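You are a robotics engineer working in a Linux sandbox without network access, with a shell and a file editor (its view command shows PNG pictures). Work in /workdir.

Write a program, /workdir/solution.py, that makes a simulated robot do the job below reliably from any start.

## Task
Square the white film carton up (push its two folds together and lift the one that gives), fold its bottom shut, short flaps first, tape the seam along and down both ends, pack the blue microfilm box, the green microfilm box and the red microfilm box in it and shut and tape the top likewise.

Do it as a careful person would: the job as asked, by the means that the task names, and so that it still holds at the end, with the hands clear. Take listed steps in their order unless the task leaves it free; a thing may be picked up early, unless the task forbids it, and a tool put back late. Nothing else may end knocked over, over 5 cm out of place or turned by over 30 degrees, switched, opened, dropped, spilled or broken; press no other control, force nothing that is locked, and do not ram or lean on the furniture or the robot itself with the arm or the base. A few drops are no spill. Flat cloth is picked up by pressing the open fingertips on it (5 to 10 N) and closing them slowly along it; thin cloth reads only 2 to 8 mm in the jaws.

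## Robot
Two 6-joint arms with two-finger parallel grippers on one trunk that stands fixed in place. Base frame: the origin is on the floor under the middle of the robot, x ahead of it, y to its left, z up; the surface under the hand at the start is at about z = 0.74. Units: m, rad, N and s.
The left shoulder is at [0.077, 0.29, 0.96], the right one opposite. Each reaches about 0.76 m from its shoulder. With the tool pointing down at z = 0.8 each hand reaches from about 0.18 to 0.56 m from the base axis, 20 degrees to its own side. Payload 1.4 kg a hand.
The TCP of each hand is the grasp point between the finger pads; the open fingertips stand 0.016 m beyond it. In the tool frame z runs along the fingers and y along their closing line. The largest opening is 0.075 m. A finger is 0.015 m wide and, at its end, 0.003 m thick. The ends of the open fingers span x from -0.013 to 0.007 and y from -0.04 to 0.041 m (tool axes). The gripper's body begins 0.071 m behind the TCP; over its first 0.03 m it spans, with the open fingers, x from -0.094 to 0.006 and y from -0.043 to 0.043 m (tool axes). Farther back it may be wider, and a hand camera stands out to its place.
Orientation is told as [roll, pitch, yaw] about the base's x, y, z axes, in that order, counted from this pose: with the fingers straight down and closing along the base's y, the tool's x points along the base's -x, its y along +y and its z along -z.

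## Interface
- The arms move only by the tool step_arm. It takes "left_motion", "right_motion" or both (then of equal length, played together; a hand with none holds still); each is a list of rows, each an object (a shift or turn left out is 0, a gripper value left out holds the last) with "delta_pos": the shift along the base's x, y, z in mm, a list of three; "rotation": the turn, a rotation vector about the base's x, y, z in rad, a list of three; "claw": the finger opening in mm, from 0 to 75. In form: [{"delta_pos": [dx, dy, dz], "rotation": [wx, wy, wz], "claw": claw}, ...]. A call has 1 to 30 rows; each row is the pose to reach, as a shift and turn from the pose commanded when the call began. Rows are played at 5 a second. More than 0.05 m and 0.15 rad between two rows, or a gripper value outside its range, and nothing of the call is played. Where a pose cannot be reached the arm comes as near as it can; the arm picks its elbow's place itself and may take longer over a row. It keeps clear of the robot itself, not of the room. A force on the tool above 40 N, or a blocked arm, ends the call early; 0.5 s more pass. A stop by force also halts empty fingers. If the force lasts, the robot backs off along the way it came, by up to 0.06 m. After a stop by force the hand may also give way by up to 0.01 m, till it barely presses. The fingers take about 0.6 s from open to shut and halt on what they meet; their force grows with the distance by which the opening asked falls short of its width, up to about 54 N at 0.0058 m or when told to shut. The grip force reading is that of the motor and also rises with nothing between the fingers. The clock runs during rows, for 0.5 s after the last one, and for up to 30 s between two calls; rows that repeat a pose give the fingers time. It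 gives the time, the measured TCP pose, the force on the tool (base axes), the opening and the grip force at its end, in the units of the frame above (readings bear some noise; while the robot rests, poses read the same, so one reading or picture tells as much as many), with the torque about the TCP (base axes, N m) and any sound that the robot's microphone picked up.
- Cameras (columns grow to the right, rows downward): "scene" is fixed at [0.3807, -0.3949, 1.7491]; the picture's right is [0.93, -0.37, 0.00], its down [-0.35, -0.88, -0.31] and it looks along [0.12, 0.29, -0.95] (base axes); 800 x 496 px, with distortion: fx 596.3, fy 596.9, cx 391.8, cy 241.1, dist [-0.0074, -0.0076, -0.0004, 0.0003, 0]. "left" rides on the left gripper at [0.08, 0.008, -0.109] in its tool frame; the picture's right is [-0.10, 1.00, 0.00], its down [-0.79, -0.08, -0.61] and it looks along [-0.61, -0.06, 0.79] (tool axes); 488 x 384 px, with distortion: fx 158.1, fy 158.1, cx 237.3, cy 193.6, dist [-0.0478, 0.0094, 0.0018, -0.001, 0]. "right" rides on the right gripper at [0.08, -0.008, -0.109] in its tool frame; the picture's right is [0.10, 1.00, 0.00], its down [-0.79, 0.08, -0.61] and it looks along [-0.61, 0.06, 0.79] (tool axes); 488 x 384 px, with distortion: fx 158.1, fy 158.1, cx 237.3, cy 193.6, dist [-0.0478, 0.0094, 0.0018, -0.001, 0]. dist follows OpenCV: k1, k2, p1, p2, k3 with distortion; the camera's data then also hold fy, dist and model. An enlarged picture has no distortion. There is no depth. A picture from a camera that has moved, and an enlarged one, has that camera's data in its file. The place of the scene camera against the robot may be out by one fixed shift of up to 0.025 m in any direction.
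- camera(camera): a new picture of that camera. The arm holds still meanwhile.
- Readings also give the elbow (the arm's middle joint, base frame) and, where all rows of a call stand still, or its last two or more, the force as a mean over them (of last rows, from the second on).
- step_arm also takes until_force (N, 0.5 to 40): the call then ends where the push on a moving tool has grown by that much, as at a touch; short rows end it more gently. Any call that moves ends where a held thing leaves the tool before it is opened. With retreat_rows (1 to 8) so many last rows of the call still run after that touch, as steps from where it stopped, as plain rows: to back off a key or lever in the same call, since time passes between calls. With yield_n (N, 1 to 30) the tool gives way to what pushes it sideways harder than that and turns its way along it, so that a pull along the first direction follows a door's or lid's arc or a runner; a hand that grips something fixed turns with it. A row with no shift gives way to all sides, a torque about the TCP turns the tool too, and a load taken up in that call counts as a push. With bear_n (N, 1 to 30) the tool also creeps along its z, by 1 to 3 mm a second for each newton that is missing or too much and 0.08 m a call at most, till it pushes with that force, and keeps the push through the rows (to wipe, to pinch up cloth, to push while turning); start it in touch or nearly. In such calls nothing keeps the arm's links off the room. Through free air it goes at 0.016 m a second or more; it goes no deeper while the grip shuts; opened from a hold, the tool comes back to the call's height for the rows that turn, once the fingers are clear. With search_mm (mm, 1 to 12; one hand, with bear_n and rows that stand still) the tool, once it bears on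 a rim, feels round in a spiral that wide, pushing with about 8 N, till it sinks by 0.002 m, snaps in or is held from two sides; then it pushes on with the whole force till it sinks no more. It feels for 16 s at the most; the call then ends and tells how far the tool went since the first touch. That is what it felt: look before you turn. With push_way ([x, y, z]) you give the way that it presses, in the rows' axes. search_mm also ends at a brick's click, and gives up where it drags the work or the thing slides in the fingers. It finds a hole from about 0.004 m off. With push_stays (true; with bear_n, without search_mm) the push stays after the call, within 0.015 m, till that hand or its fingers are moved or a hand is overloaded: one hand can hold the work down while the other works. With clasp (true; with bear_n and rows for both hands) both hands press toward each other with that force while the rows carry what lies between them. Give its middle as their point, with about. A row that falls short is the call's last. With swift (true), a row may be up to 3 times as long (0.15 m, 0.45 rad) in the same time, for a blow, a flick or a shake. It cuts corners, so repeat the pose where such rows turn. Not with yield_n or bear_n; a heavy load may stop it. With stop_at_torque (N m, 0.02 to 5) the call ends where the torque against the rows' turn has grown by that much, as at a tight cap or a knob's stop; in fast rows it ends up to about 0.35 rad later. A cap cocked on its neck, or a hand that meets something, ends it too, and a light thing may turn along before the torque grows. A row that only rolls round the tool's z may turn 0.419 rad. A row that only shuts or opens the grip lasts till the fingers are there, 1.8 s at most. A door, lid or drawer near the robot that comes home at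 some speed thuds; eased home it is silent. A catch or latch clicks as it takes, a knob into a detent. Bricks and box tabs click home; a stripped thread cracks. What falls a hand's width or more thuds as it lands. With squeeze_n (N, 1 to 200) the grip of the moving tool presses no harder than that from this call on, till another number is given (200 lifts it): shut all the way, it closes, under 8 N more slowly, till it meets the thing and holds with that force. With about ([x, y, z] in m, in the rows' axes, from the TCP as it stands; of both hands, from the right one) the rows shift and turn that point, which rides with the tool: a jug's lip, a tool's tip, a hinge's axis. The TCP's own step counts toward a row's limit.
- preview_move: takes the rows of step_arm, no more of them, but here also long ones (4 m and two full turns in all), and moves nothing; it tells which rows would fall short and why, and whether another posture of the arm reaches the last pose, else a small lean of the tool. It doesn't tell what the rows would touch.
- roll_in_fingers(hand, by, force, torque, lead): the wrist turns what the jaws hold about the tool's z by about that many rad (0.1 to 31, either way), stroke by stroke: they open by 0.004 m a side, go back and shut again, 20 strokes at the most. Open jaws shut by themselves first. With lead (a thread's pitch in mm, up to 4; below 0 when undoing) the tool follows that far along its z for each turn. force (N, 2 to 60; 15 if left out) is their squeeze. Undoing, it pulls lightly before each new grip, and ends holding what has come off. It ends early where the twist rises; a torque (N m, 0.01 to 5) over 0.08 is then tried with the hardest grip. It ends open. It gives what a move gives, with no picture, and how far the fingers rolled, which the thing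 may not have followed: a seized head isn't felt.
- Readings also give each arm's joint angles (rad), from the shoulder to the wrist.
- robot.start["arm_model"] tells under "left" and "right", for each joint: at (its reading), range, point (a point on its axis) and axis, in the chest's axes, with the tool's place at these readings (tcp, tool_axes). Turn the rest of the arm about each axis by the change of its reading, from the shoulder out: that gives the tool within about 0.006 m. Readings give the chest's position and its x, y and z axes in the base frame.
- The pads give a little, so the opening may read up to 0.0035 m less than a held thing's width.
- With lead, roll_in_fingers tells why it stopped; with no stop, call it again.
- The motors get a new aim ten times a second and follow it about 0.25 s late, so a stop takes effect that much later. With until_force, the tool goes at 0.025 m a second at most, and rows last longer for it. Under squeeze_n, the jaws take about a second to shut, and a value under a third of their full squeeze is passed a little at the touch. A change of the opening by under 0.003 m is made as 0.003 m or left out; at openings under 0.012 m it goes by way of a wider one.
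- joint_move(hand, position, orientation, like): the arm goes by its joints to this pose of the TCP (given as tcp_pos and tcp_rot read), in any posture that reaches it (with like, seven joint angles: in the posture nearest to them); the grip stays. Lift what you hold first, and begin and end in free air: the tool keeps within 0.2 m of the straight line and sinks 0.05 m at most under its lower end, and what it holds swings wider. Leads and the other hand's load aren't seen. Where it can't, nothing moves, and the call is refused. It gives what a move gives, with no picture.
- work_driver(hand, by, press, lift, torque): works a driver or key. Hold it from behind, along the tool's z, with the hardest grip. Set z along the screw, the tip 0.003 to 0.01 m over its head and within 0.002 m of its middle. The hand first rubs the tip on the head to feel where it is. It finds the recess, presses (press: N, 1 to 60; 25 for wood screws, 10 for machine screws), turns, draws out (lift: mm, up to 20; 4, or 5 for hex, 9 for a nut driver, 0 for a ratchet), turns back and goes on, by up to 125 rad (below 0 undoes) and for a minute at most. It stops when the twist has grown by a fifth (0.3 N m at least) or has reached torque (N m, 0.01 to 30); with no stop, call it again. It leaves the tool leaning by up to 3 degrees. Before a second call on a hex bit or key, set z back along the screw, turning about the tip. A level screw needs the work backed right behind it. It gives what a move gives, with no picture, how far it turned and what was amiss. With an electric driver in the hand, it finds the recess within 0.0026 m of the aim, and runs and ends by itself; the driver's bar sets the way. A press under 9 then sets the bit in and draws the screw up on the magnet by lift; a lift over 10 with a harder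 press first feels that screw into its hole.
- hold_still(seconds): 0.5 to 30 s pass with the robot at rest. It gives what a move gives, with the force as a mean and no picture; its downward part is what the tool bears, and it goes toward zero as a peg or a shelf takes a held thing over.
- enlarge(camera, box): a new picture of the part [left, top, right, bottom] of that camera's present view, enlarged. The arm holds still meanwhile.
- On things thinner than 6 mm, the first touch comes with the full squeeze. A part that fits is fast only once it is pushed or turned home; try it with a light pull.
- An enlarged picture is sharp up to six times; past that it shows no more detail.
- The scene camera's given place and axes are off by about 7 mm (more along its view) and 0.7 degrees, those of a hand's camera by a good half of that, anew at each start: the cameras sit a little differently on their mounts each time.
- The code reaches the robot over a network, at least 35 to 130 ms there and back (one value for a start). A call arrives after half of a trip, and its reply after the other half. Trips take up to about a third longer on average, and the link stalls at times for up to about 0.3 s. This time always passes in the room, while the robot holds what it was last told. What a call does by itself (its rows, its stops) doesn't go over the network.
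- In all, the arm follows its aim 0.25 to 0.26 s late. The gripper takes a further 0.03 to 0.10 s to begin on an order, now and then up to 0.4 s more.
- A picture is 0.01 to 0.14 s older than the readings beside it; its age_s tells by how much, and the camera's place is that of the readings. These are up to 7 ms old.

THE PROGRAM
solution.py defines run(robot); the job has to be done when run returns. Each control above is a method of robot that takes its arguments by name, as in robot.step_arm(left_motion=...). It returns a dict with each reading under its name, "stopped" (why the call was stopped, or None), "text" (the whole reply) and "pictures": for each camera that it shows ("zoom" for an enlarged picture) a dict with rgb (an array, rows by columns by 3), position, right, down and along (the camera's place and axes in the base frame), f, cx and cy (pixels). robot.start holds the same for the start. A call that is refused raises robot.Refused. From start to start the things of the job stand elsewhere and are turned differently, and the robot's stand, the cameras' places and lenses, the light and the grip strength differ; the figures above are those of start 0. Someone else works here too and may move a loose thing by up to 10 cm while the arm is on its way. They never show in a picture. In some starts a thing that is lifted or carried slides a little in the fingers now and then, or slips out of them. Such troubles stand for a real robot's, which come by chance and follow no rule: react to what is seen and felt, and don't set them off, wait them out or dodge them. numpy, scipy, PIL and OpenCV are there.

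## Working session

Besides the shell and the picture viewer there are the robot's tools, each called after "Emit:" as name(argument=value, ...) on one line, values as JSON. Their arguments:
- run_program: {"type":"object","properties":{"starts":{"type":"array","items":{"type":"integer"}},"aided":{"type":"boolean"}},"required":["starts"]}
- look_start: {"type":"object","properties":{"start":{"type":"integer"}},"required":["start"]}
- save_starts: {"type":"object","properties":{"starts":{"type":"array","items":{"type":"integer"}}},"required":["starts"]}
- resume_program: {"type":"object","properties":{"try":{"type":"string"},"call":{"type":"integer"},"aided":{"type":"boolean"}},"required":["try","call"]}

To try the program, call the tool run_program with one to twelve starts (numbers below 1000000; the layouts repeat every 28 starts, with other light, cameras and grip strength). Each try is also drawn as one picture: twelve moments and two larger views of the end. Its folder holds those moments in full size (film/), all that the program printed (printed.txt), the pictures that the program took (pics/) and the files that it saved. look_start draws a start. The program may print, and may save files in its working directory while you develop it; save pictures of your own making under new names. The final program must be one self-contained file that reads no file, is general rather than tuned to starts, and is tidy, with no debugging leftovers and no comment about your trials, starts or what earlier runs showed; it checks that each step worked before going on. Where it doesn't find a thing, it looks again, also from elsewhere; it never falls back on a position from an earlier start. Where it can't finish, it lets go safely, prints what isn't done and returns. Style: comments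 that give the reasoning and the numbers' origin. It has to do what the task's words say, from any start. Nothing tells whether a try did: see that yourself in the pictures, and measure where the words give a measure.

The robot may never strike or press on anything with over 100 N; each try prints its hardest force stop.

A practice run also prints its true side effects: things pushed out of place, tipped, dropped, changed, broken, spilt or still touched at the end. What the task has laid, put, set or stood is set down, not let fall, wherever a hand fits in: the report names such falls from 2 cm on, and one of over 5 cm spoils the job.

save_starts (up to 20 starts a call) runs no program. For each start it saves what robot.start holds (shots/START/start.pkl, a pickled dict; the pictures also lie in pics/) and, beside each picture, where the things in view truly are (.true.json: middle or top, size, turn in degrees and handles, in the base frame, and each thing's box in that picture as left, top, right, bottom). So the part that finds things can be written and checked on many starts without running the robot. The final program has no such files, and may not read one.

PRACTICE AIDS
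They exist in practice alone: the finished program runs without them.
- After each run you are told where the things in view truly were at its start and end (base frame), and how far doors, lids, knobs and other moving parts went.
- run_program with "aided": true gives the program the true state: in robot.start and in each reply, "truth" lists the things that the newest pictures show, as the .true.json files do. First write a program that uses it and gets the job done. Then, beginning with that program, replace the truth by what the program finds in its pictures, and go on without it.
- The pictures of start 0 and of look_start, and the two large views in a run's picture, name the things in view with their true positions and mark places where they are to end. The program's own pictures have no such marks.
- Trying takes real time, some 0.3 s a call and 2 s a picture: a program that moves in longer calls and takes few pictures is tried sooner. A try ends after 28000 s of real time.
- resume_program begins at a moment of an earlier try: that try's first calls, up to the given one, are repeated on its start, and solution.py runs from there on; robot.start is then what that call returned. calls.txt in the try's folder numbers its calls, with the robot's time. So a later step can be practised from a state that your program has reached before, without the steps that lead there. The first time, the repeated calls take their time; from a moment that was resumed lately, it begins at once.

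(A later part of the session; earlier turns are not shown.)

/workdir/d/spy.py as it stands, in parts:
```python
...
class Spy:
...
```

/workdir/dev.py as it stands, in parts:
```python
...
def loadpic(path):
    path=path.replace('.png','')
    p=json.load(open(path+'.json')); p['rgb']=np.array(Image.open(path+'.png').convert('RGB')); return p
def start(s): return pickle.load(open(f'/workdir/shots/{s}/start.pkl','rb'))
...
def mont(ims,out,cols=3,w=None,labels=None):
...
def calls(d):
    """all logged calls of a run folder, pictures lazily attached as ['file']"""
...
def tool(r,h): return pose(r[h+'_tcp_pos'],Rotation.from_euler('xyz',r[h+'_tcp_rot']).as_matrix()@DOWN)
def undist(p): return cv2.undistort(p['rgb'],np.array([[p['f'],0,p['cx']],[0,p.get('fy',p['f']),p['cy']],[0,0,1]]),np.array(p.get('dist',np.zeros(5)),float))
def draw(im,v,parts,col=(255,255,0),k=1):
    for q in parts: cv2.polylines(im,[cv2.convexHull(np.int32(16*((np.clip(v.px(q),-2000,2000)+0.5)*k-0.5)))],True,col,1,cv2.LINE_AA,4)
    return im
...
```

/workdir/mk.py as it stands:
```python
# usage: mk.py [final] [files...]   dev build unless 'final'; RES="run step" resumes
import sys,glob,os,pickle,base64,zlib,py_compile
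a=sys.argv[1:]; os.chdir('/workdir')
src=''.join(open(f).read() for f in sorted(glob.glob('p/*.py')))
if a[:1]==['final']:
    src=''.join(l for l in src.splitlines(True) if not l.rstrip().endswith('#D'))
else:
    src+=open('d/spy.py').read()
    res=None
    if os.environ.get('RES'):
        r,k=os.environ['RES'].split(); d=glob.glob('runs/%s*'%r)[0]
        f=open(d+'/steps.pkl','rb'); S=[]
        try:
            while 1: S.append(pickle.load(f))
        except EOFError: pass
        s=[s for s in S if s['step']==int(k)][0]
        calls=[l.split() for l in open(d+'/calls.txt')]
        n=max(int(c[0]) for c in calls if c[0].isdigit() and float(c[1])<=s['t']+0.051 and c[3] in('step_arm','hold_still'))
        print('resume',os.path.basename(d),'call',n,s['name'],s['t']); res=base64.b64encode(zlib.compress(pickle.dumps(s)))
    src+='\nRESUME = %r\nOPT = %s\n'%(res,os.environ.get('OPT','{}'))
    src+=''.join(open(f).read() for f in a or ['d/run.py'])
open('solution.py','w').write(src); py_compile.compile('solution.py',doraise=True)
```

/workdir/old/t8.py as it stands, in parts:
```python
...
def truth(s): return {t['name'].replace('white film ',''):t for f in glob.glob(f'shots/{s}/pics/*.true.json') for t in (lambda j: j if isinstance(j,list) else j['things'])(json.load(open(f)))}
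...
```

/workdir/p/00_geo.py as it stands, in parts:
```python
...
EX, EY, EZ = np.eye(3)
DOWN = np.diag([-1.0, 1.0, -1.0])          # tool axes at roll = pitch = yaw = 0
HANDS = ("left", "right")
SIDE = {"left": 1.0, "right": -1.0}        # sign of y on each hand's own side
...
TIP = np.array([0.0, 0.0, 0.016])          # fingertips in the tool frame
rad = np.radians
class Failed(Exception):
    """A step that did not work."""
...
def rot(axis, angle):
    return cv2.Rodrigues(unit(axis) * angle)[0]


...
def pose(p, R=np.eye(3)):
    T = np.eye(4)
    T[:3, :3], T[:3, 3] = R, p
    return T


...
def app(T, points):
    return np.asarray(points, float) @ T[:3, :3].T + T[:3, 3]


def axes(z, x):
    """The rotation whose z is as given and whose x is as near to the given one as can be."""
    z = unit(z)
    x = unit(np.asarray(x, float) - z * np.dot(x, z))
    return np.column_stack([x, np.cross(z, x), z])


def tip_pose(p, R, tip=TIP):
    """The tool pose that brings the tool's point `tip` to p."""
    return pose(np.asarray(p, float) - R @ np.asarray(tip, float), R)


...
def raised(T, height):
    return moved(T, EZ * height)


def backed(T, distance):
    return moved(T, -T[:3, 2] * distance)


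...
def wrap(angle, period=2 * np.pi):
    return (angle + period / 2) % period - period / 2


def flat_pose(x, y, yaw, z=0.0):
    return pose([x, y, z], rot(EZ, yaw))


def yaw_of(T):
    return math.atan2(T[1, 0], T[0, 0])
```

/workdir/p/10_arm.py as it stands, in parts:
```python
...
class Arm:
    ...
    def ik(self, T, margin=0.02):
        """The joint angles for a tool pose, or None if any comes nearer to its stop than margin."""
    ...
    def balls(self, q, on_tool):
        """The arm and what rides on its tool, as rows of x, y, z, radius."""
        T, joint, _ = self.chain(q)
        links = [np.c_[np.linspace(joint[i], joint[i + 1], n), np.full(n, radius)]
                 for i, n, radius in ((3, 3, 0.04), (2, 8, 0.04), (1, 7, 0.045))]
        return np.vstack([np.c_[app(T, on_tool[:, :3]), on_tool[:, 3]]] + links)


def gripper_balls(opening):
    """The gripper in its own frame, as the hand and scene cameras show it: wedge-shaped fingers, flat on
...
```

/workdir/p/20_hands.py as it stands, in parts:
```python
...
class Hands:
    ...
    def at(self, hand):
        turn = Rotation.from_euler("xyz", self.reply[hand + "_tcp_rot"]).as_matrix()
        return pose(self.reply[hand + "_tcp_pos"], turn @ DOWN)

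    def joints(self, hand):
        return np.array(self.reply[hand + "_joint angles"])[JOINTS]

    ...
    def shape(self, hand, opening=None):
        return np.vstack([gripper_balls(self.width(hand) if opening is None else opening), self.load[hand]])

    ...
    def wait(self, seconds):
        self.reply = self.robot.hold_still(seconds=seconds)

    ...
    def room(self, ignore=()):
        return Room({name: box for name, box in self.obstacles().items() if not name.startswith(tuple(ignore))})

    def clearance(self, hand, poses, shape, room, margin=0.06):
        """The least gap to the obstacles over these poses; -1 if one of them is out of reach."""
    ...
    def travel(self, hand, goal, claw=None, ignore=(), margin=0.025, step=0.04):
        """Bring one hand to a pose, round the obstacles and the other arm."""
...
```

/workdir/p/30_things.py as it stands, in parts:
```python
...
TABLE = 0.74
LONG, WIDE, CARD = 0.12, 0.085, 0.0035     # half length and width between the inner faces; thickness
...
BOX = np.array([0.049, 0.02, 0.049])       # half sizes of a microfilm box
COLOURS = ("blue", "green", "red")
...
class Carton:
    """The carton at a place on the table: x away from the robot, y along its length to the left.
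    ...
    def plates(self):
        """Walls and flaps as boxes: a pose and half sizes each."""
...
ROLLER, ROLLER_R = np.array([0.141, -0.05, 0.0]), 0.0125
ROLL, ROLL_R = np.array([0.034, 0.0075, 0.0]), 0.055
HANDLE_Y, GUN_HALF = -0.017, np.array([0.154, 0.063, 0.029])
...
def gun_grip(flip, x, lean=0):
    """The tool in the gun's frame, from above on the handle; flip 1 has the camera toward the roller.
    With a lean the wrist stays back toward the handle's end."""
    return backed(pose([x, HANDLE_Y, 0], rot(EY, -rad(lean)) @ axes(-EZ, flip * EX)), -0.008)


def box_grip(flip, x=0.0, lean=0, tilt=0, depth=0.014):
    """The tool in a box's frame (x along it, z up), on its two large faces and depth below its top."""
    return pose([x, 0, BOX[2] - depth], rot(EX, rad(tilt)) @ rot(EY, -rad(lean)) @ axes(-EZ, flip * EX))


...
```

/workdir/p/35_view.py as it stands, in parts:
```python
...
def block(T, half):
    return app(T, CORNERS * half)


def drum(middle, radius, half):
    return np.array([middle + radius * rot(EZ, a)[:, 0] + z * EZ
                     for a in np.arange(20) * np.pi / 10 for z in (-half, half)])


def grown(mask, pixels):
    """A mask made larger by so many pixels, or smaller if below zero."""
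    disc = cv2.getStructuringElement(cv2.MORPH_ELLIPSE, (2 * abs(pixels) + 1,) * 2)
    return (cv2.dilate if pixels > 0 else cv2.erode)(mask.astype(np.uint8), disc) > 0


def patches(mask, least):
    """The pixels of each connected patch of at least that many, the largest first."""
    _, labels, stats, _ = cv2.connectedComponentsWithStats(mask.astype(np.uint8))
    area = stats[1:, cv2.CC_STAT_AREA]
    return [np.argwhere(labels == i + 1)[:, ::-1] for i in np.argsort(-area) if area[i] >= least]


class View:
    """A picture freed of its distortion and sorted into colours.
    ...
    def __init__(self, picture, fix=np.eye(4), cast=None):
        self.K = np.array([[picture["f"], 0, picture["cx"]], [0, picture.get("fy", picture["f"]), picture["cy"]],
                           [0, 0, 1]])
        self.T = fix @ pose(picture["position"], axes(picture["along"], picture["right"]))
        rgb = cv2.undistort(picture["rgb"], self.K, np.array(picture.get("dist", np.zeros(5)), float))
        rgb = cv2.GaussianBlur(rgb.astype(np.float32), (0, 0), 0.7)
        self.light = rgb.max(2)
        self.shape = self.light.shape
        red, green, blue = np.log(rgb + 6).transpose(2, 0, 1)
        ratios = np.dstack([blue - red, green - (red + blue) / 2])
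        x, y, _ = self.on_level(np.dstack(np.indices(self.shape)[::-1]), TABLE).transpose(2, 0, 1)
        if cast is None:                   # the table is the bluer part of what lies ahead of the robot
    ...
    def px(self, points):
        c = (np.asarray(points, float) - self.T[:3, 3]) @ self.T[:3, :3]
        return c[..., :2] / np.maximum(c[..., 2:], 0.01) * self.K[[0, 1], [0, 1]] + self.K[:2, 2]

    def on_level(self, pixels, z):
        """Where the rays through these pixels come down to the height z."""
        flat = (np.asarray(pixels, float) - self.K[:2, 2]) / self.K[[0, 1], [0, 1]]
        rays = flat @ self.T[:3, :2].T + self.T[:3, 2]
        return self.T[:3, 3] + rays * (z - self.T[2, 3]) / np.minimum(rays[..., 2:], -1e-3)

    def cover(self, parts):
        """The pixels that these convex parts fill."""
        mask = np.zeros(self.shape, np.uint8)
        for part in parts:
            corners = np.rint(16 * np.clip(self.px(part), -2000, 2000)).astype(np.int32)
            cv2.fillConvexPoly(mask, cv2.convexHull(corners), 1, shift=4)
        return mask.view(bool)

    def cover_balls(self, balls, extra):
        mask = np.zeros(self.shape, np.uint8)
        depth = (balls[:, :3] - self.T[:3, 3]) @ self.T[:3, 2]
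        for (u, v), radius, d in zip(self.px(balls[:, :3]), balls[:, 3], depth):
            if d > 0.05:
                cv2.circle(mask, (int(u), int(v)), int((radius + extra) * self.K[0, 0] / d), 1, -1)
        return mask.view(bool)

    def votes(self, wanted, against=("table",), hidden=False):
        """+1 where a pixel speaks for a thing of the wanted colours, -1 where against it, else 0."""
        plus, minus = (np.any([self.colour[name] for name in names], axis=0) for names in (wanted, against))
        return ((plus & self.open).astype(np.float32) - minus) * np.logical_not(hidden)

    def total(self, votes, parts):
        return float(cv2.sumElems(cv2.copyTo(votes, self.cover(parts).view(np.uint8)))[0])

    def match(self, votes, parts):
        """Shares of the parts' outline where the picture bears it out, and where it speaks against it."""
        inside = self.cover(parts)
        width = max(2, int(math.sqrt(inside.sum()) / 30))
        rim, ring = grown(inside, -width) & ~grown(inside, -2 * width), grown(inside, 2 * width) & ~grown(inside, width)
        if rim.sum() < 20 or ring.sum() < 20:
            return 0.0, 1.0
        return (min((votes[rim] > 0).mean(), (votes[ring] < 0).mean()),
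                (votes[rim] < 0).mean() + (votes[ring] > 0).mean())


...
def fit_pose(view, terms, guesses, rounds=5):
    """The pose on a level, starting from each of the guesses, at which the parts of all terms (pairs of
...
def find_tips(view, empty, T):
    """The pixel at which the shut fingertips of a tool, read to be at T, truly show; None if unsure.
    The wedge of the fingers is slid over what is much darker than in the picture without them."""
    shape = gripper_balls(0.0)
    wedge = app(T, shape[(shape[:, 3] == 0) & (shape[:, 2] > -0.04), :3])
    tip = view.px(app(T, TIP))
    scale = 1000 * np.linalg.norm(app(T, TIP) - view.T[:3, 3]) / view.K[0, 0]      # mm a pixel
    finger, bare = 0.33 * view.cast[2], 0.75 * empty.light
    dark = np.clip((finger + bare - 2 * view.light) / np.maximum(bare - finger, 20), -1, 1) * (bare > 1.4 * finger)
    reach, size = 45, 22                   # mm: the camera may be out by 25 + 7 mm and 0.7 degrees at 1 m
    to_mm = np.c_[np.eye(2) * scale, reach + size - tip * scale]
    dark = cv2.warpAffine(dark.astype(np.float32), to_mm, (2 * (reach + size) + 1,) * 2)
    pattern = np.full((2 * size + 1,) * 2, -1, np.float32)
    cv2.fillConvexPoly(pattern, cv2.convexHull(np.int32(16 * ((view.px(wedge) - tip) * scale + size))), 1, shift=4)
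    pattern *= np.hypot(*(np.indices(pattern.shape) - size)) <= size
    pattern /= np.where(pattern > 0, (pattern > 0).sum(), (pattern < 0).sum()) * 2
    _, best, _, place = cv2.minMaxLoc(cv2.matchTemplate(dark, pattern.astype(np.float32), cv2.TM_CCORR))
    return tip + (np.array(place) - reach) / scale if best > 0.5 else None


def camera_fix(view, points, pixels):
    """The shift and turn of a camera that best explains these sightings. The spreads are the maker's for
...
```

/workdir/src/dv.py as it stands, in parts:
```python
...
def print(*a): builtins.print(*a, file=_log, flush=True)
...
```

View /workdir/v/a.jpg

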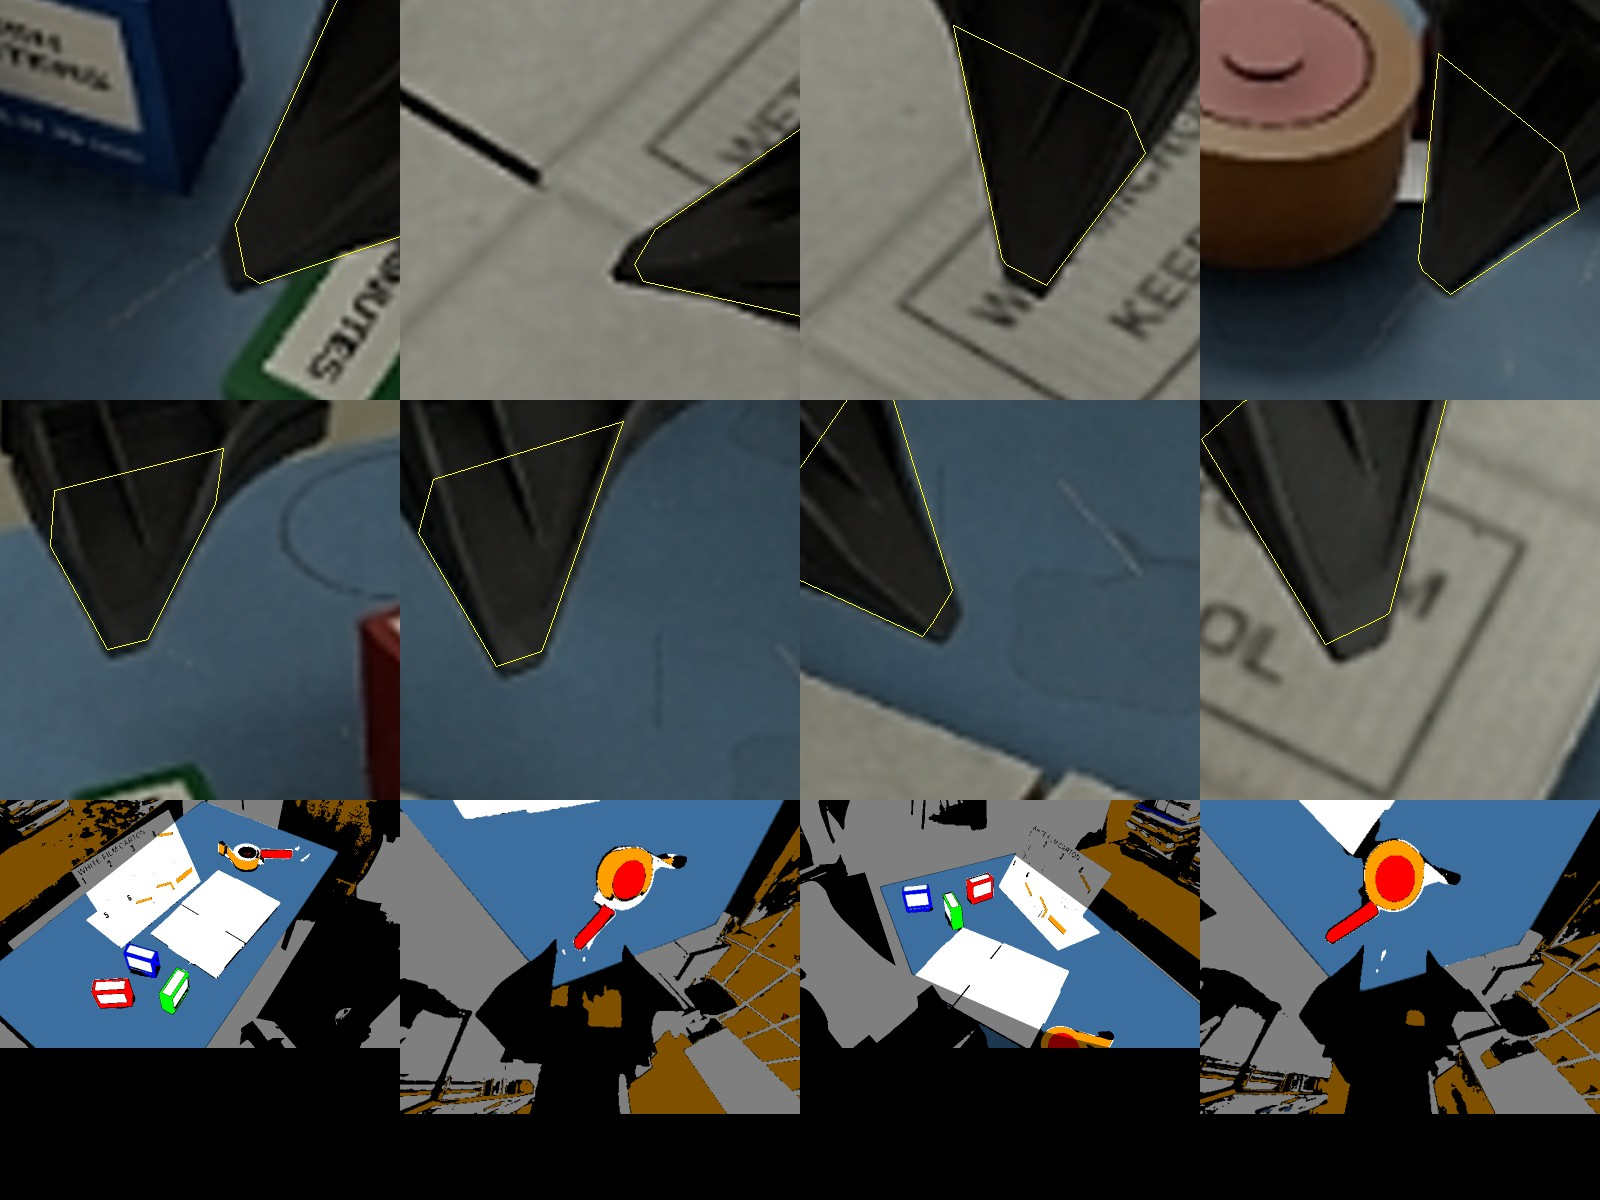

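```bash
cd /workdir; cat > t2.py <<'E'
exec(open('dev.py').read())
D=[]
for d in sorted(glob.glob('runs/050*')):
    L=[c for c in calls(d) if 'file' in c]; E=View(loadpic(L[0]['file']))
    for c in L[1:5]:
        v=View(loadpic(c['file']),cast=E.cast); T=tool(c['reply'],c['tag'].split()[1]); u=find_tips(v,E,T); tip=v.px(app(T,TIP))
        scale=1000*np.linalg.norm(app(T,TIP)-v.T[:3,3])/v.K[0,0]*3
        finger,bare=0.33*v.cast[2],0.75*E.light
        dark=np.clip((finger+bare-2*v.light)/np.maximum(bare-finger,20),-1,1)*(bare>1.4*finger)
        dark=cv2.warpAffine(dark.astype(np.float32),np.c_[np.eye(2)*scale,100-u*scale],(201,201),flags=cv2.INTER_CUBIC)
        D.append((v,T,tip,scale,dark))
from scipy.optimize import minimize
def sc(p,show=False):
    W=[np.array([(x,s*t,z) for (z,x0,x1,t) in S for x in (x0,x1) for s in (-1,1)])/1e3 for S in (((16,p[0],p[1],p[2]),(0,p[3],p[4],p[5])),((0,p[3],p[4],p[5]),(-30,p[6],p[7],p[8])))]
    tot=0; ims=[]
    for v,T,tip,scale,dark in D:
        pat=np.full((151,151),-1,np.float32)
        for w in W: cv2.fillConvexPoly(pat,cv2.convexHull(np.int32(16*((v.px(app(T,w))-tip)*scale+75))),1,shift=4)
        pat*=np.hypot(*(np.indices(pat.shape)-75))<=75
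        _,b,_,pl=cv2.minMaxLoc(cv2.matchTemplate(dark,pat,cv2.TM_CCORR)); tot+=b
        if show:
            im=np.dstack([np.uint8(np.clip(dark*127+128,0,255))]*3); 
            for w in W: cv2.polylines(im,[cv2.convexHull(np.int32((v.px(app(T,w))-tip)*scale+75+pl))],True,(255,0,0))
            ims.append(im)
    if show: mont(ims,'a.jpg',4,300)
    return -tot
p0=np.array([-6,7,3,-19,7,5.5,-45,7,14.]); 
r=minimize(sc,p0,method='Nelder-Mead',options=dict(initial_simplex=np.vstack([p0,p0-2*np.eye(9)*np.sign(p0)]),maxfev=500)); print(sc(p0),r.fun,r.x); sc(r.x,True)
E
python3 t2.py
```

```text
-123266.865234375 -129683.681640625 [-13.609  -2.837   3.586 -28.535  -1.63    3.764 -54.707  -4.87   15.153]
```

View /workdir/v/a.jpg

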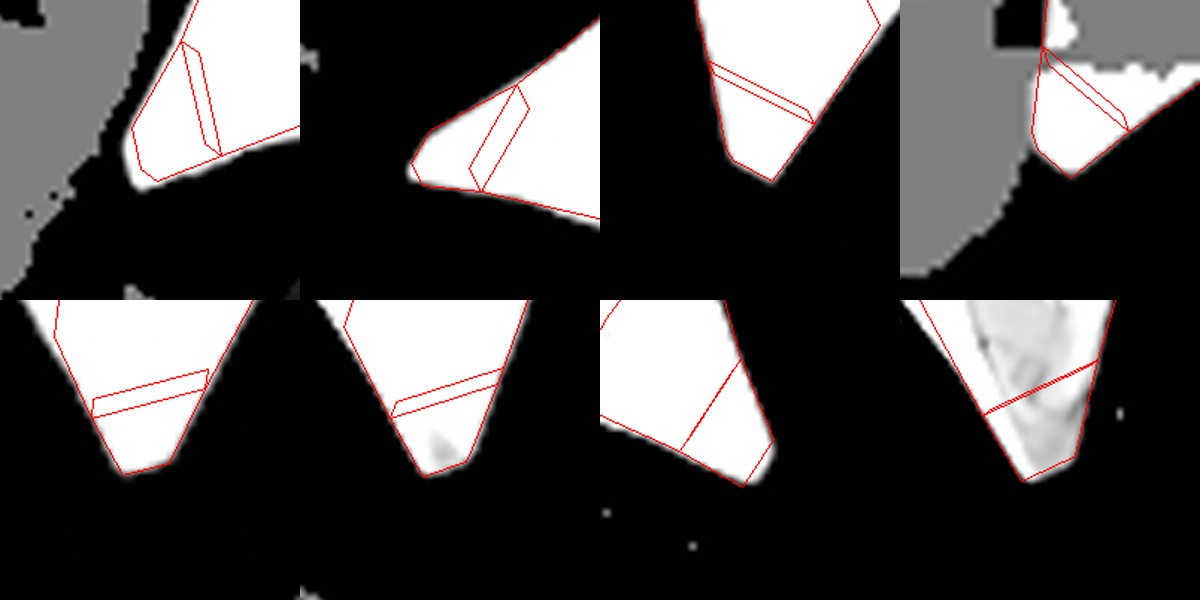

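```bash
cd /workdir; python3 - <<'E'
s=open('p/35_view.py').read()
s=s.replace('''    shape = gripper_balls(0.0)
    wedge = app(T, shape[(shape[:, 3] == 0) & (shape[:, 2] > -0.04), :3])
''','''    wedge = app(T, [(x, s * half, z) for z, slant, half in ((0.016, -0.0035, 0.0025), (0, -0.019, 0.004),
                                                           (-0.02, -0.036, 0.008))
                    for x in (slant, 0.007) for s in (-1, 1)])
''')
s=s.replace('''        return ((plus & self.open).astype(np.float32) - minus) * np.logical_not(hidden)

    def total(self, votes, parts):
        return float(cv2.sumElems(cv2.copyTo(votes, self.cover(parts).view(np.uint8)))[0])
''','''        if wanted[0] not in COLOURS:
            plus &= self.open
        return (plus.astype(np.float32) - minus) * np.logical_not(hidden)

    def total(self, votes, parts):
        corners = [np.clip(self.px(part), -2000, 2000) for part in parts]
        every = np.vstack(corners)
        low = np.maximum(every.min(0), 0).astype(int)
        high = np.maximum(every.max(0) + 2, 0).astype(int)
        votes = votes[low[1]:high[1], low[0]:high[0]]
        if not votes.size:
            return 0.0
        mask = np.zeros(votes.shape, np.uint8)
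        for c in corners:
            cv2.fillConvexPoly(mask, cv2.convexHull(np.rint(16 * (c - low)).astype(np.int32)), 1, shift=4)
        return cv2.mean(votes, mask)[0] * cv2.countNonZero(mask)
''')
open('p/35_view.py','w').write(s)
E
cat > p/40_eyes.py <<'E'


# ---------------------------------------------------------------- finding things

BOX_PARTS = [block(np.eye(4), BOX)]
LABEL_PARTS = [block(pose(EZ * BOX[2]), (0.043, 0.014, 0))]
GUN_PARTS = [drum(ROLL, ROLL_R, 0.024), block(pose([-0.092, HANDLE_Y, 0]), (0.0615, 0.011, 0.015))]
LEAFLET = {"sheet": (pose([0, 0, 0.1325], rot(EY, rad(36))), (0.002, 0.21, 0.164)),
           "foot": (pose([-0.02, 0, 0.001]), (0.076, 0.21, 0.001))}
LEAFLET_PARTS = [block(*plate) for plate in LEAFLET.values()]


def carton_parts(carton):
    return [block(*plate) for plate in carton.plates().values()]


def turned(x, y, z, count, period):
    return [flat_pose(x, y, period * k / count, z) for k in range(count)]


def spot_box(view, colour, hidden=False, level=TABLE):
    """The pose of the upright box of this colour, or None. Its outline gives the rough place, and the
    white label on its top, framed in its colour, the exact one."""
    votes = view.votes([colour], hidden=hidden)
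    best, found = 0.3, None
    for patch in patches(grown(grown(votes > 0, 3), -3), 60)[:4]:
        x, y, _ = view.on_level(patch.mean(0), level + 1.4 * BOX[2])
        if not (0.1 < x < 0.9 and abs(y) < 0.8):
            continue
        hull = cv2.fillConvexPoly(np.zeros(view.shape, np.uint8), cv2.convexHull(patch), 1) > 0
        label = (view.colour["white"] & hull).astype(np.float32) - view.colour[colour]
        T = fit_pose(view, [(votes, BOX_PARTS), (2 * label, LABEL_PARTS)], turned(x, y, level + BOX[2], 6, np.pi), 4)
        inner = view.cover([app(T, LABEL_PARTS[0])])
        frame = view.cover([block(T @ pose(EZ * BOX[2]), (*BOX[:2], 0))]) & ~inner
        if min(inner.sum(), frame.sum()) > 50:
            quality = min(label[inner].mean(), votes[frame].mean() + 0.2)
            if quality > best:
                best, found = quality, T
    return found


def spot_gun(view, hidden=False):
    """The pose of the tape gun lying on its side, by its orange roll and red handle, or None."""
    votes = view.votes(["orange", "red"], hidden=hidden)
    best, found = 0.3, None
    for patch in patches(grown((votes > 0) & view.colour["orange"], 2), 300)[:3]:
        hub = view.on_level(cv2.convexHull(patch)[:, 0], TABLE + 0.04).mean(0)
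        guesses = [T @ pose(-ROLL) for T in turned(*hub[:2], TABLE + GUN_HALF[2], 16, 2 * np.pi)]
        T = fit_pose(view, [(votes, GUN_PARTS[:1]), (2 * votes, GUN_PARTS[1:])], guesses, 4)
        quality = min(view.total(votes, [part]) / view.area(part) for part in (app(T, p) for p in GUN_PARTS))
        if quality > best:
            best, found = quality, T
    return found


def sight_gaps(eye, points, balls):
    """By how much the line of sight from each point to the eye passes the nearest ball."""
    way = (eye - points) / np.linalg.norm(eye - points, axis=1, keepdims=True)
    d = balls[None, :, :3] - points[:, None]
    along = np.maximum((d * way[:, None]).sum(2, keepdims=True), 0)
    return (np.linalg.norm(d - along * way[:, None], axis=2) - balls[:, 3]).min(1)


class Eyes(Hands):
    """Where the things are, and the looking that keeps this up to date."""

    def __init__(self, robot):
        super().__init__(robot)
        self.eye = np.array(robot.start["pictures"]["scene"]["position"])
        self.fix = np.eye(4)               # from the scene camera's given pose to its true one
        self.cast = {name: View(picture).cast for name, picture in robot.start["pictures"].items()}
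        self.front = self.left_edge = None
        self.carton = self.gun = self.leaflet = None
        self.boxes = {}

    def things(self):
        """Everything known to be on the table, as boxes."""
        things = {"box " + colour: (T, BOX) for colour, T in self.boxes.items()}
        if self.leaflet is not None:
            things.update({"leaflet " + name: (self.leaflet @ T, half) for name, (T, half) in LEAFLET.items()})
        if self.carton is not None:
            things.update({"carton " + name: plate for name, plate in self.carton.plates().items()})
        if self.gun is not None:
            things["gun"] = (self.gun @ pose([0.066, 0, 0]), (0.088, *GUN_HALF[1:]))
            things["gun handle"] = (self.gun @ pose([-0.092, HANDLE_Y, 0]), (0.0615, 0.011, 0.015))
        return things

    def obstacles(self):
        fixed = {"table": (pose([0.7, 0, TABLE - 0.05]), (0.54, 1, 0.05)),
                 "stand": (pose([0, 0, TABLE - 0.05]), (0.2, 0.7, 0.05)),
                 "trunk": (pose([-0.1, 0, 1.0]), (0.1, 0.1, 0.8))}
        if self.carton is None:            # nothing is located yet: keep above the boxes' height and near
            fixed["unknown"] = (pose([0.7, 0, TABLE]), (0.54, 1, 2 * BOX[2] + 0.005))
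            fixed["beyond"] = (pose([0.85, 0, TABLE]), (0.25, 1, 0.3))
        return {**fixed, **self.things()}

    def arm_balls(self, hand):
        return self.arm[hand].balls(self.joints(hand), self.shape(hand))

    def view(self, camera="scene"):
        picture = self.robot.camera(camera=camera)["pictures"][camera]
        return View(picture, self.fix if camera == "scene" else np.eye(4), self.cast[camera])

    def others(self, view, but):
        """The pixels taken up by the arms and by all things but the named one."""
        hidden = grown(view.cover([block(*box) for name, box in self.things().items() if not name.startswith(but)]), 3)
        return hidden | view.cover_balls(np.vstack([self.arm_balls(h) for h in HANDS]), 0.018)

    def step_aside(self, points, hands=HANDS):
        """Swing each of these arms to where it hides the fewest of the points from the scene camera."""
        for hand in hands:
            def hiding(q):
                return (sight_gaps(self.eye, points, self.arm[hand].balls(q, self.shape(hand))) < 0.025).mean()

            places = [pose(self.arm[hand].point[0] * [1, 1, 0], rot(EZ, SIDE[hand] * rad(heading)))
                      @ pose([0.22, 0, 1.02], DOWN) for heading in (45, 70, 100)]
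            shares = [hiding(self.arm[hand].ik(T)) for T in places]
            if hiding(self.joints(hand)) > min(shares) + 0.05:
                self.travel(hand, places[int(np.argmin(shares))])

    def calibrate(self, whole_table):
        """Correct the scene camera's pose by showing it the fingertips over the places of the work."""
        self.step_aside(whole_table)
        empty = self.view()
        darkest = cv2.erode(cv2.blur(empty.light, (7, 7)), np.ones((41, 41), np.uint8), borderValue=0)
        body = gripper_balls(0.0)
        points, pixels = [], []
        for hand, across in (("left", (0.28, 0.12, -0.04)), ("right", (-0.06, -0.2, -0.34))):
            for y in across:
                # Of the spots about there, take one with a bright background, and turn the tips into view.
                spots = np.array([(x, y + dy, 0.88) for x in (0.44, 0.4, 0.36) for dy in (0, -0.04, 0.04)])
                u, v = np.clip(empty.px(spots), 0, np.array(empty.shape[::-1]) - 1).astype(int).T
                spot = spots[np.argmax(np.minimum(darkest[v, u], 0.8 * empty.cast[2]))]
                poses = [tip_pose(spot, axes(rot(EZ, rad(heading)) @ rot(EY, rad(45)) @ EX, EZ) @ rot(EZ, rad(roll)))
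                         for heading in range(-90, 91, 30) for roll in (0, -90, 90)]
                poses = [T for T in poses if self.clearance(hand, [T], body, self.room(), 0.1) > 0.015]
                if not poses:
                    continue
                self.travel(hand, max(poses, key=lambda T: sight_gaps(self.eye, spot[None], self.arm[hand].balls(
                    self.arm[hand].ik(T), body[body[:, 2] < -0.05]))[0]), 0.0)
                self.wait(0.5)
                pixel = find_tips(self.view(), empty, self.at(hand))
                if pixel is not None:
                    points.append(app(self.at(hand), TIP))
                    pixels.append(pixel)
            self.step_aside(whole_table, [hand])
        if len(points) < 2:
            raise Failed("the scene camera does not show the fingertips")
        self.fix = camera_fix(empty, np.array(points), np.array(pixels))

    def read_table(self, view):
        """The table's edges, the flat carton and the leaflet: the near and the far one of two pale patches."""
        outline = view.on_level(view.outline, TABLE)
        self.front, self.left_edge = outline[:, 0].min(), outline[:, 1].max()
        votes = view.votes(["white"], hidden=view.cover_balls(np.vstack([self.arm_balls(h) for h in HANDS]), 0.018))
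        pale = [view.on_level(patch, TABLE)[:, :2] for patch in patches(grown(grown(votes > 0, 2), -7), 2500)]
        pale.sort(key=lambda patch: patch[:, 0].mean())
        if not pale:
            raise Failed("the carton is not in view")
        if len(pale) > 1:
            far = np.vstack(pale[1:])
            guesses = [flat_pose(far[:, 0].min() + 0.1, np.median(far[:, 1]) + dy, 0, TABLE) for dy in (-0.08, 0, 0.08)]
            near = view.cover([np.c_[pale[0], np.full(len(pale[0]), TABLE)]])
            self.leaflet = fit_pose(view, [(votes * ~grown(near, 10), LEAFLET_PARTS)], guesses)
        # Flat, the carton reaches from its lower long wall to the right, so its middle lies WIDE to that side.
        self.carton = Carton(np.eye(4), square=2.0)
        guesses = [flat_pose(*pale[0].mean(0), rad(yaw), TABLE) @ pose(EY * WIDE) for yaw in range(-60, 61, 20)]
        self.fit_carton(view, guesses)

    def fit_carton(self, view, guesses=None):
        """Fit the carton's place to a picture; the shares of its outline borne out and gainsaid."""
        votes = view.votes(["white", "orange"], hidden=self.others(view, "carton"))
        parts = carton_parts(replace(self.carton, place=np.eye(4)))
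        self.carton.place = fit_pose(view, [(votes, parts)], guesses or [self.carton.place])
        return view.match(votes, carton_parts(self.carton))
E
python3 - <<'E'
s=open('/workdir/p/35_view.py').read()
s=s.replace('''    def match(self''','''    def area(self, part):
        return cv2.contourArea(cv2.convexHull(self.px(part).astype(np.float32))) + 1

    def match(self''')
open('/workdir/p/35_view.py','w').write(s)
E
cat > d/c1.py <<'E'
WHOLE = np.array([(x, y, TABLE + 0.03) for x in np.linspace(0.25, 0.65, 5) for y in np.linspace(-0.5, 0.35, 8)])
def run(robot):
    robot = Spy(robot); b = Eyes(robot); robot.job = b
    robot.tag = 'cal'; b.calibrate(WHOLE); robot.tag = 'table'; v = b.view(); 
    T = pose([0.42, -0.5, 0.96], rot(EZ, rad(-20)) @ rot(EY, -rad(15)) @ axes(-EZ, EY))
    b.travel('right', T, 0.07); robot.tag = 'survey'; b.view('right')
    t = robot.truth['red tape gun']; G = flat_pose(*t['centre'][:2], rad(t['yaw']), 0.769)
    for lean in (0, 15, 30, 45):
        T = G @ gun_grip(-1, -0.085, lean)
        if b.arm['right'].ik(raised(T, 0.09), 0.05) is not None: b.read_table(v); b.travel('right', raised(T, 0.07), 0.07); robot.tag = 'hover gun'; b.view('right'); break
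    b.read_table(v)
    for c in COLOURS[:2]:
        t = robot.truth[c + ' microfilm box']; b.boxes[c] = flat_pose(*t['centre'][:2], rad(t['yaw']), 0.789)
    t = robot.truth['red microfilm box']; b.boxes['red'] = flat_pose(*t['centre'][:2], rad(t['yaw']), 0.789)
    for c in COLOURS:
        for T in [backed(b.boxes[c] @ box_grip(f, 0, l), 0.06) for l in (0, 20, -20, 40, -40) for f in (1, -1)]:
            if b.clearance('left', [T], gripper_balls(0.075), b.room()) > 0.01:
                b.travel('left', T, 0.075); robot.tag = 'hover ' + c; b.view('left'); break
E
python3 mk.py d/c1.py; cat > t1.py <<'E'
exec(open('dev.py').read())
print(A['left'].lo,A['left'].hi)
class R: pass
ims=[]
for d in sorted(glob.glob('runs/050*')):
    L=[c for c in calls(d) if 'file' in c]; s=int(d.split('start')[1]); r=R(); r.start=start(s); b=Eyes(r)
    E=View(loadpic(L[0]['file'])); P=[];U=[]
    for c in L[1:5]:
        v=View(loadpic(c['file']),cast=E.cast); T=tool(c['reply'],c['tag'].split()[1]); P.append(app(T,TIP)); U.append(find_tips(v,E,T))
    b.fix=camera_fix(E,np.array(P),np.array(U)); b.reply=L[0]['reply']; p=loadpic(L[0]['file']); v=View(p,b.fix,E.cast); T=L[-1]['truth']
    t=time.time(); b.read_table(v); print('time',time.time()-t,b.front,b.left_edge)
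    def err(X,n,o=0,per=360):
        if X is None: print(n,None); return
        print(n,((X[:2,3]-T[n]['centre'][:2])*1e3).round(),round(wrap(np.degrees(yaw_of(X))-T[n]['yaw']-o,per),1))
    err(b.carton.place,'carton',90); err(b.leaflet,'leaflet',90); print(b.fit_carton(v))
    for c in COLOURS:
        t=time.time(); b.boxes[c]=spot_box(v,c); err(b.boxes[c],c+' microfilm box',0,180)
    print(time.time()-t)
    g=spot_gun(v,b.others(v,'gun')); err(g,'red tape gun')
    im=cv2.resize(undist(p),None,fx=2,fy=2); draw(im,v,[block(*x) for x in b.things().values()],k=2)
    for B in b.boxes.values(): draw(im,v,[app(B,LABEL_PARTS[0])],(255,0,255),2)
    if g is not None: draw(im,v,[app(g,x) for x in GUN_PARTS],k=2)
    ims.append(im[:,200:1400])
    p=loadpic(L[5]['file']); v=View(p,cast=b.cast['right']); t=time.time(); g=spot_gun(v); err(g,'red tape gun'); print(time.time()-t)
    im=cv2.resize(undist(p),None,fx=4,fy=4); draw(im,v,[app(g,x) for x in GUN_PARTS]+[app(g,drum(ROLLER,ROLLER_R,0.026))],k=4); ims.append(im[0:990,400:1600])
mont(ims,'a.jpg',2,900)
E
python3 t1.py
```

```text
[-2.583 -1.536  0.035 -1.536  0.035 -2.059] [3.019 2.059 3.054 1.536 3.107 2.059]
time 0.24787378311157227 0.24810415345466916 0.508046804234998
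carton [ 7. -3.] -0.3
leaflet [1. 1.] -4.2
(np.float64(0.8341127922971114), np.float64(0.0005502063273727648))
blue microfilm box [3. 5.] -1.3
green microfilm box [1. 4.] 1.7
red microfilm box [-1.  6.] 1.2
0.08806276321411133
red tape gun [14. -9.] 3.3
red tape gun [-3. 25.] -0.3
0.09848690032958984
time 0.2487640380859375 0.19465520336721198 0.49765821795757226
carton [  83. -150.] -178.5
leaflet [ -5. -15.] -1.0
(np.float64(0.5469362492263256), np.float64(0.003954057616268123))
blue microfilm box None
green microfilm box [-4. -3.] -2.2
red microfilm box [-3. -7.] -1.5
0.07752513885498047Traceback (most recent call last):
  File "/workdir/t1.py", line 19, in <module>
    g=spot_gun(v,b.others(v,'gun')); err(g,'red tape gun')
                 ~~~~~~~~^^^^^^^^^
  File "/workdir/p/40_eyes.py", line 106, in others
    hidden = grown(view.cover([block(*box) for name, box in self.things().items() if not name.startswith(but)]), 3)
                               ~~~~~^^^^^^
  File "/workdir/p/35_view.py", line 9, in block
    return app(T, CORNERS * half)
  File "/workdir/p/00_geo.py", line 48, in app
    return np.asarray(points, float) @ T[:3, :3].T + T[:3, 3]
                                       ~^^^^^^^^
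TypeError: 'NoneType' object is not subscriptable
```

View /workdir/v/a.jpg

```text
The path /workdir/v/a.jpg does not exist. Please provide a valid path.
```

```bash
cd /workdir; python3 - <<'E'
s=open('/workdir/p/40_eyes.py').read()
s=s.replace('''        guesses = [flat_pose(*pale[0].mean(0), rad(yaw), TABLE) @ pose(EY * WIDE) for yaw in range(-60, 61, 20)]
        self.fit_carton(view, guesses)
''','''        middle, (width, height), angle = cv2.minAreaRect(pale[0].astype(np.float32))
        yaw = wrap(rad(angle + 90 * (width > height)), np.pi)
        self.fit_carton(view, [flat_pose(*middle, yaw + d, TABLE) @ pose(EY * WIDE) for d in (0, -0.25, 0.25)])
''')
open('/workdir/p/40_eyes.py','w').write(s)
s=open('t1.py').read()
s=s.replace("    print(time.time()-t)\n    g=","    b.boxes={c:x for c,x in b.boxes.items() if x is not None}\n    g=")
open('t1.py','w').write(s)
E
python3 t1.py; python3 mk.py d/c1.py
```

```text
[-2.583 -1.536  0.035 -1.536  0.035 -2.059] [3.019 2.059 3.054 1.536 3.107 2.059]
time 0.12728643417358398 0.24810415345466916 0.508046804234998
carton [ 6. -4.] -0.1
leaflet [1. 1.] -4.2
(np.float64(0.8398018166804294), np.float64(0.0005505092210294523))
blue microfilm box [3. 5.] -1.3
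green microfilm box [1. 4.] 1.7
red microfilm box [-1.  6.] 1.2
red tape gun [14. -9.] 3.3
red tape gun [-3. 25.] -0.3
0.09958004951477051
time 0.14110255241394043 0.19465520336721198 0.49765821795757226
carton [-7. -5.] -0.8
leaflet [ -5. -15.] -1.0
(np.float64(0.5487424651839534), np.float64(0.0003778575477045154))
blue microfilm box None
green microfilm box [-4. -3.] -2.2
red microfilm box [-3. -7.] -1.5
red tape gun None
red tape gun [ 19. -11.] -2.3
0.07360577583312988
```

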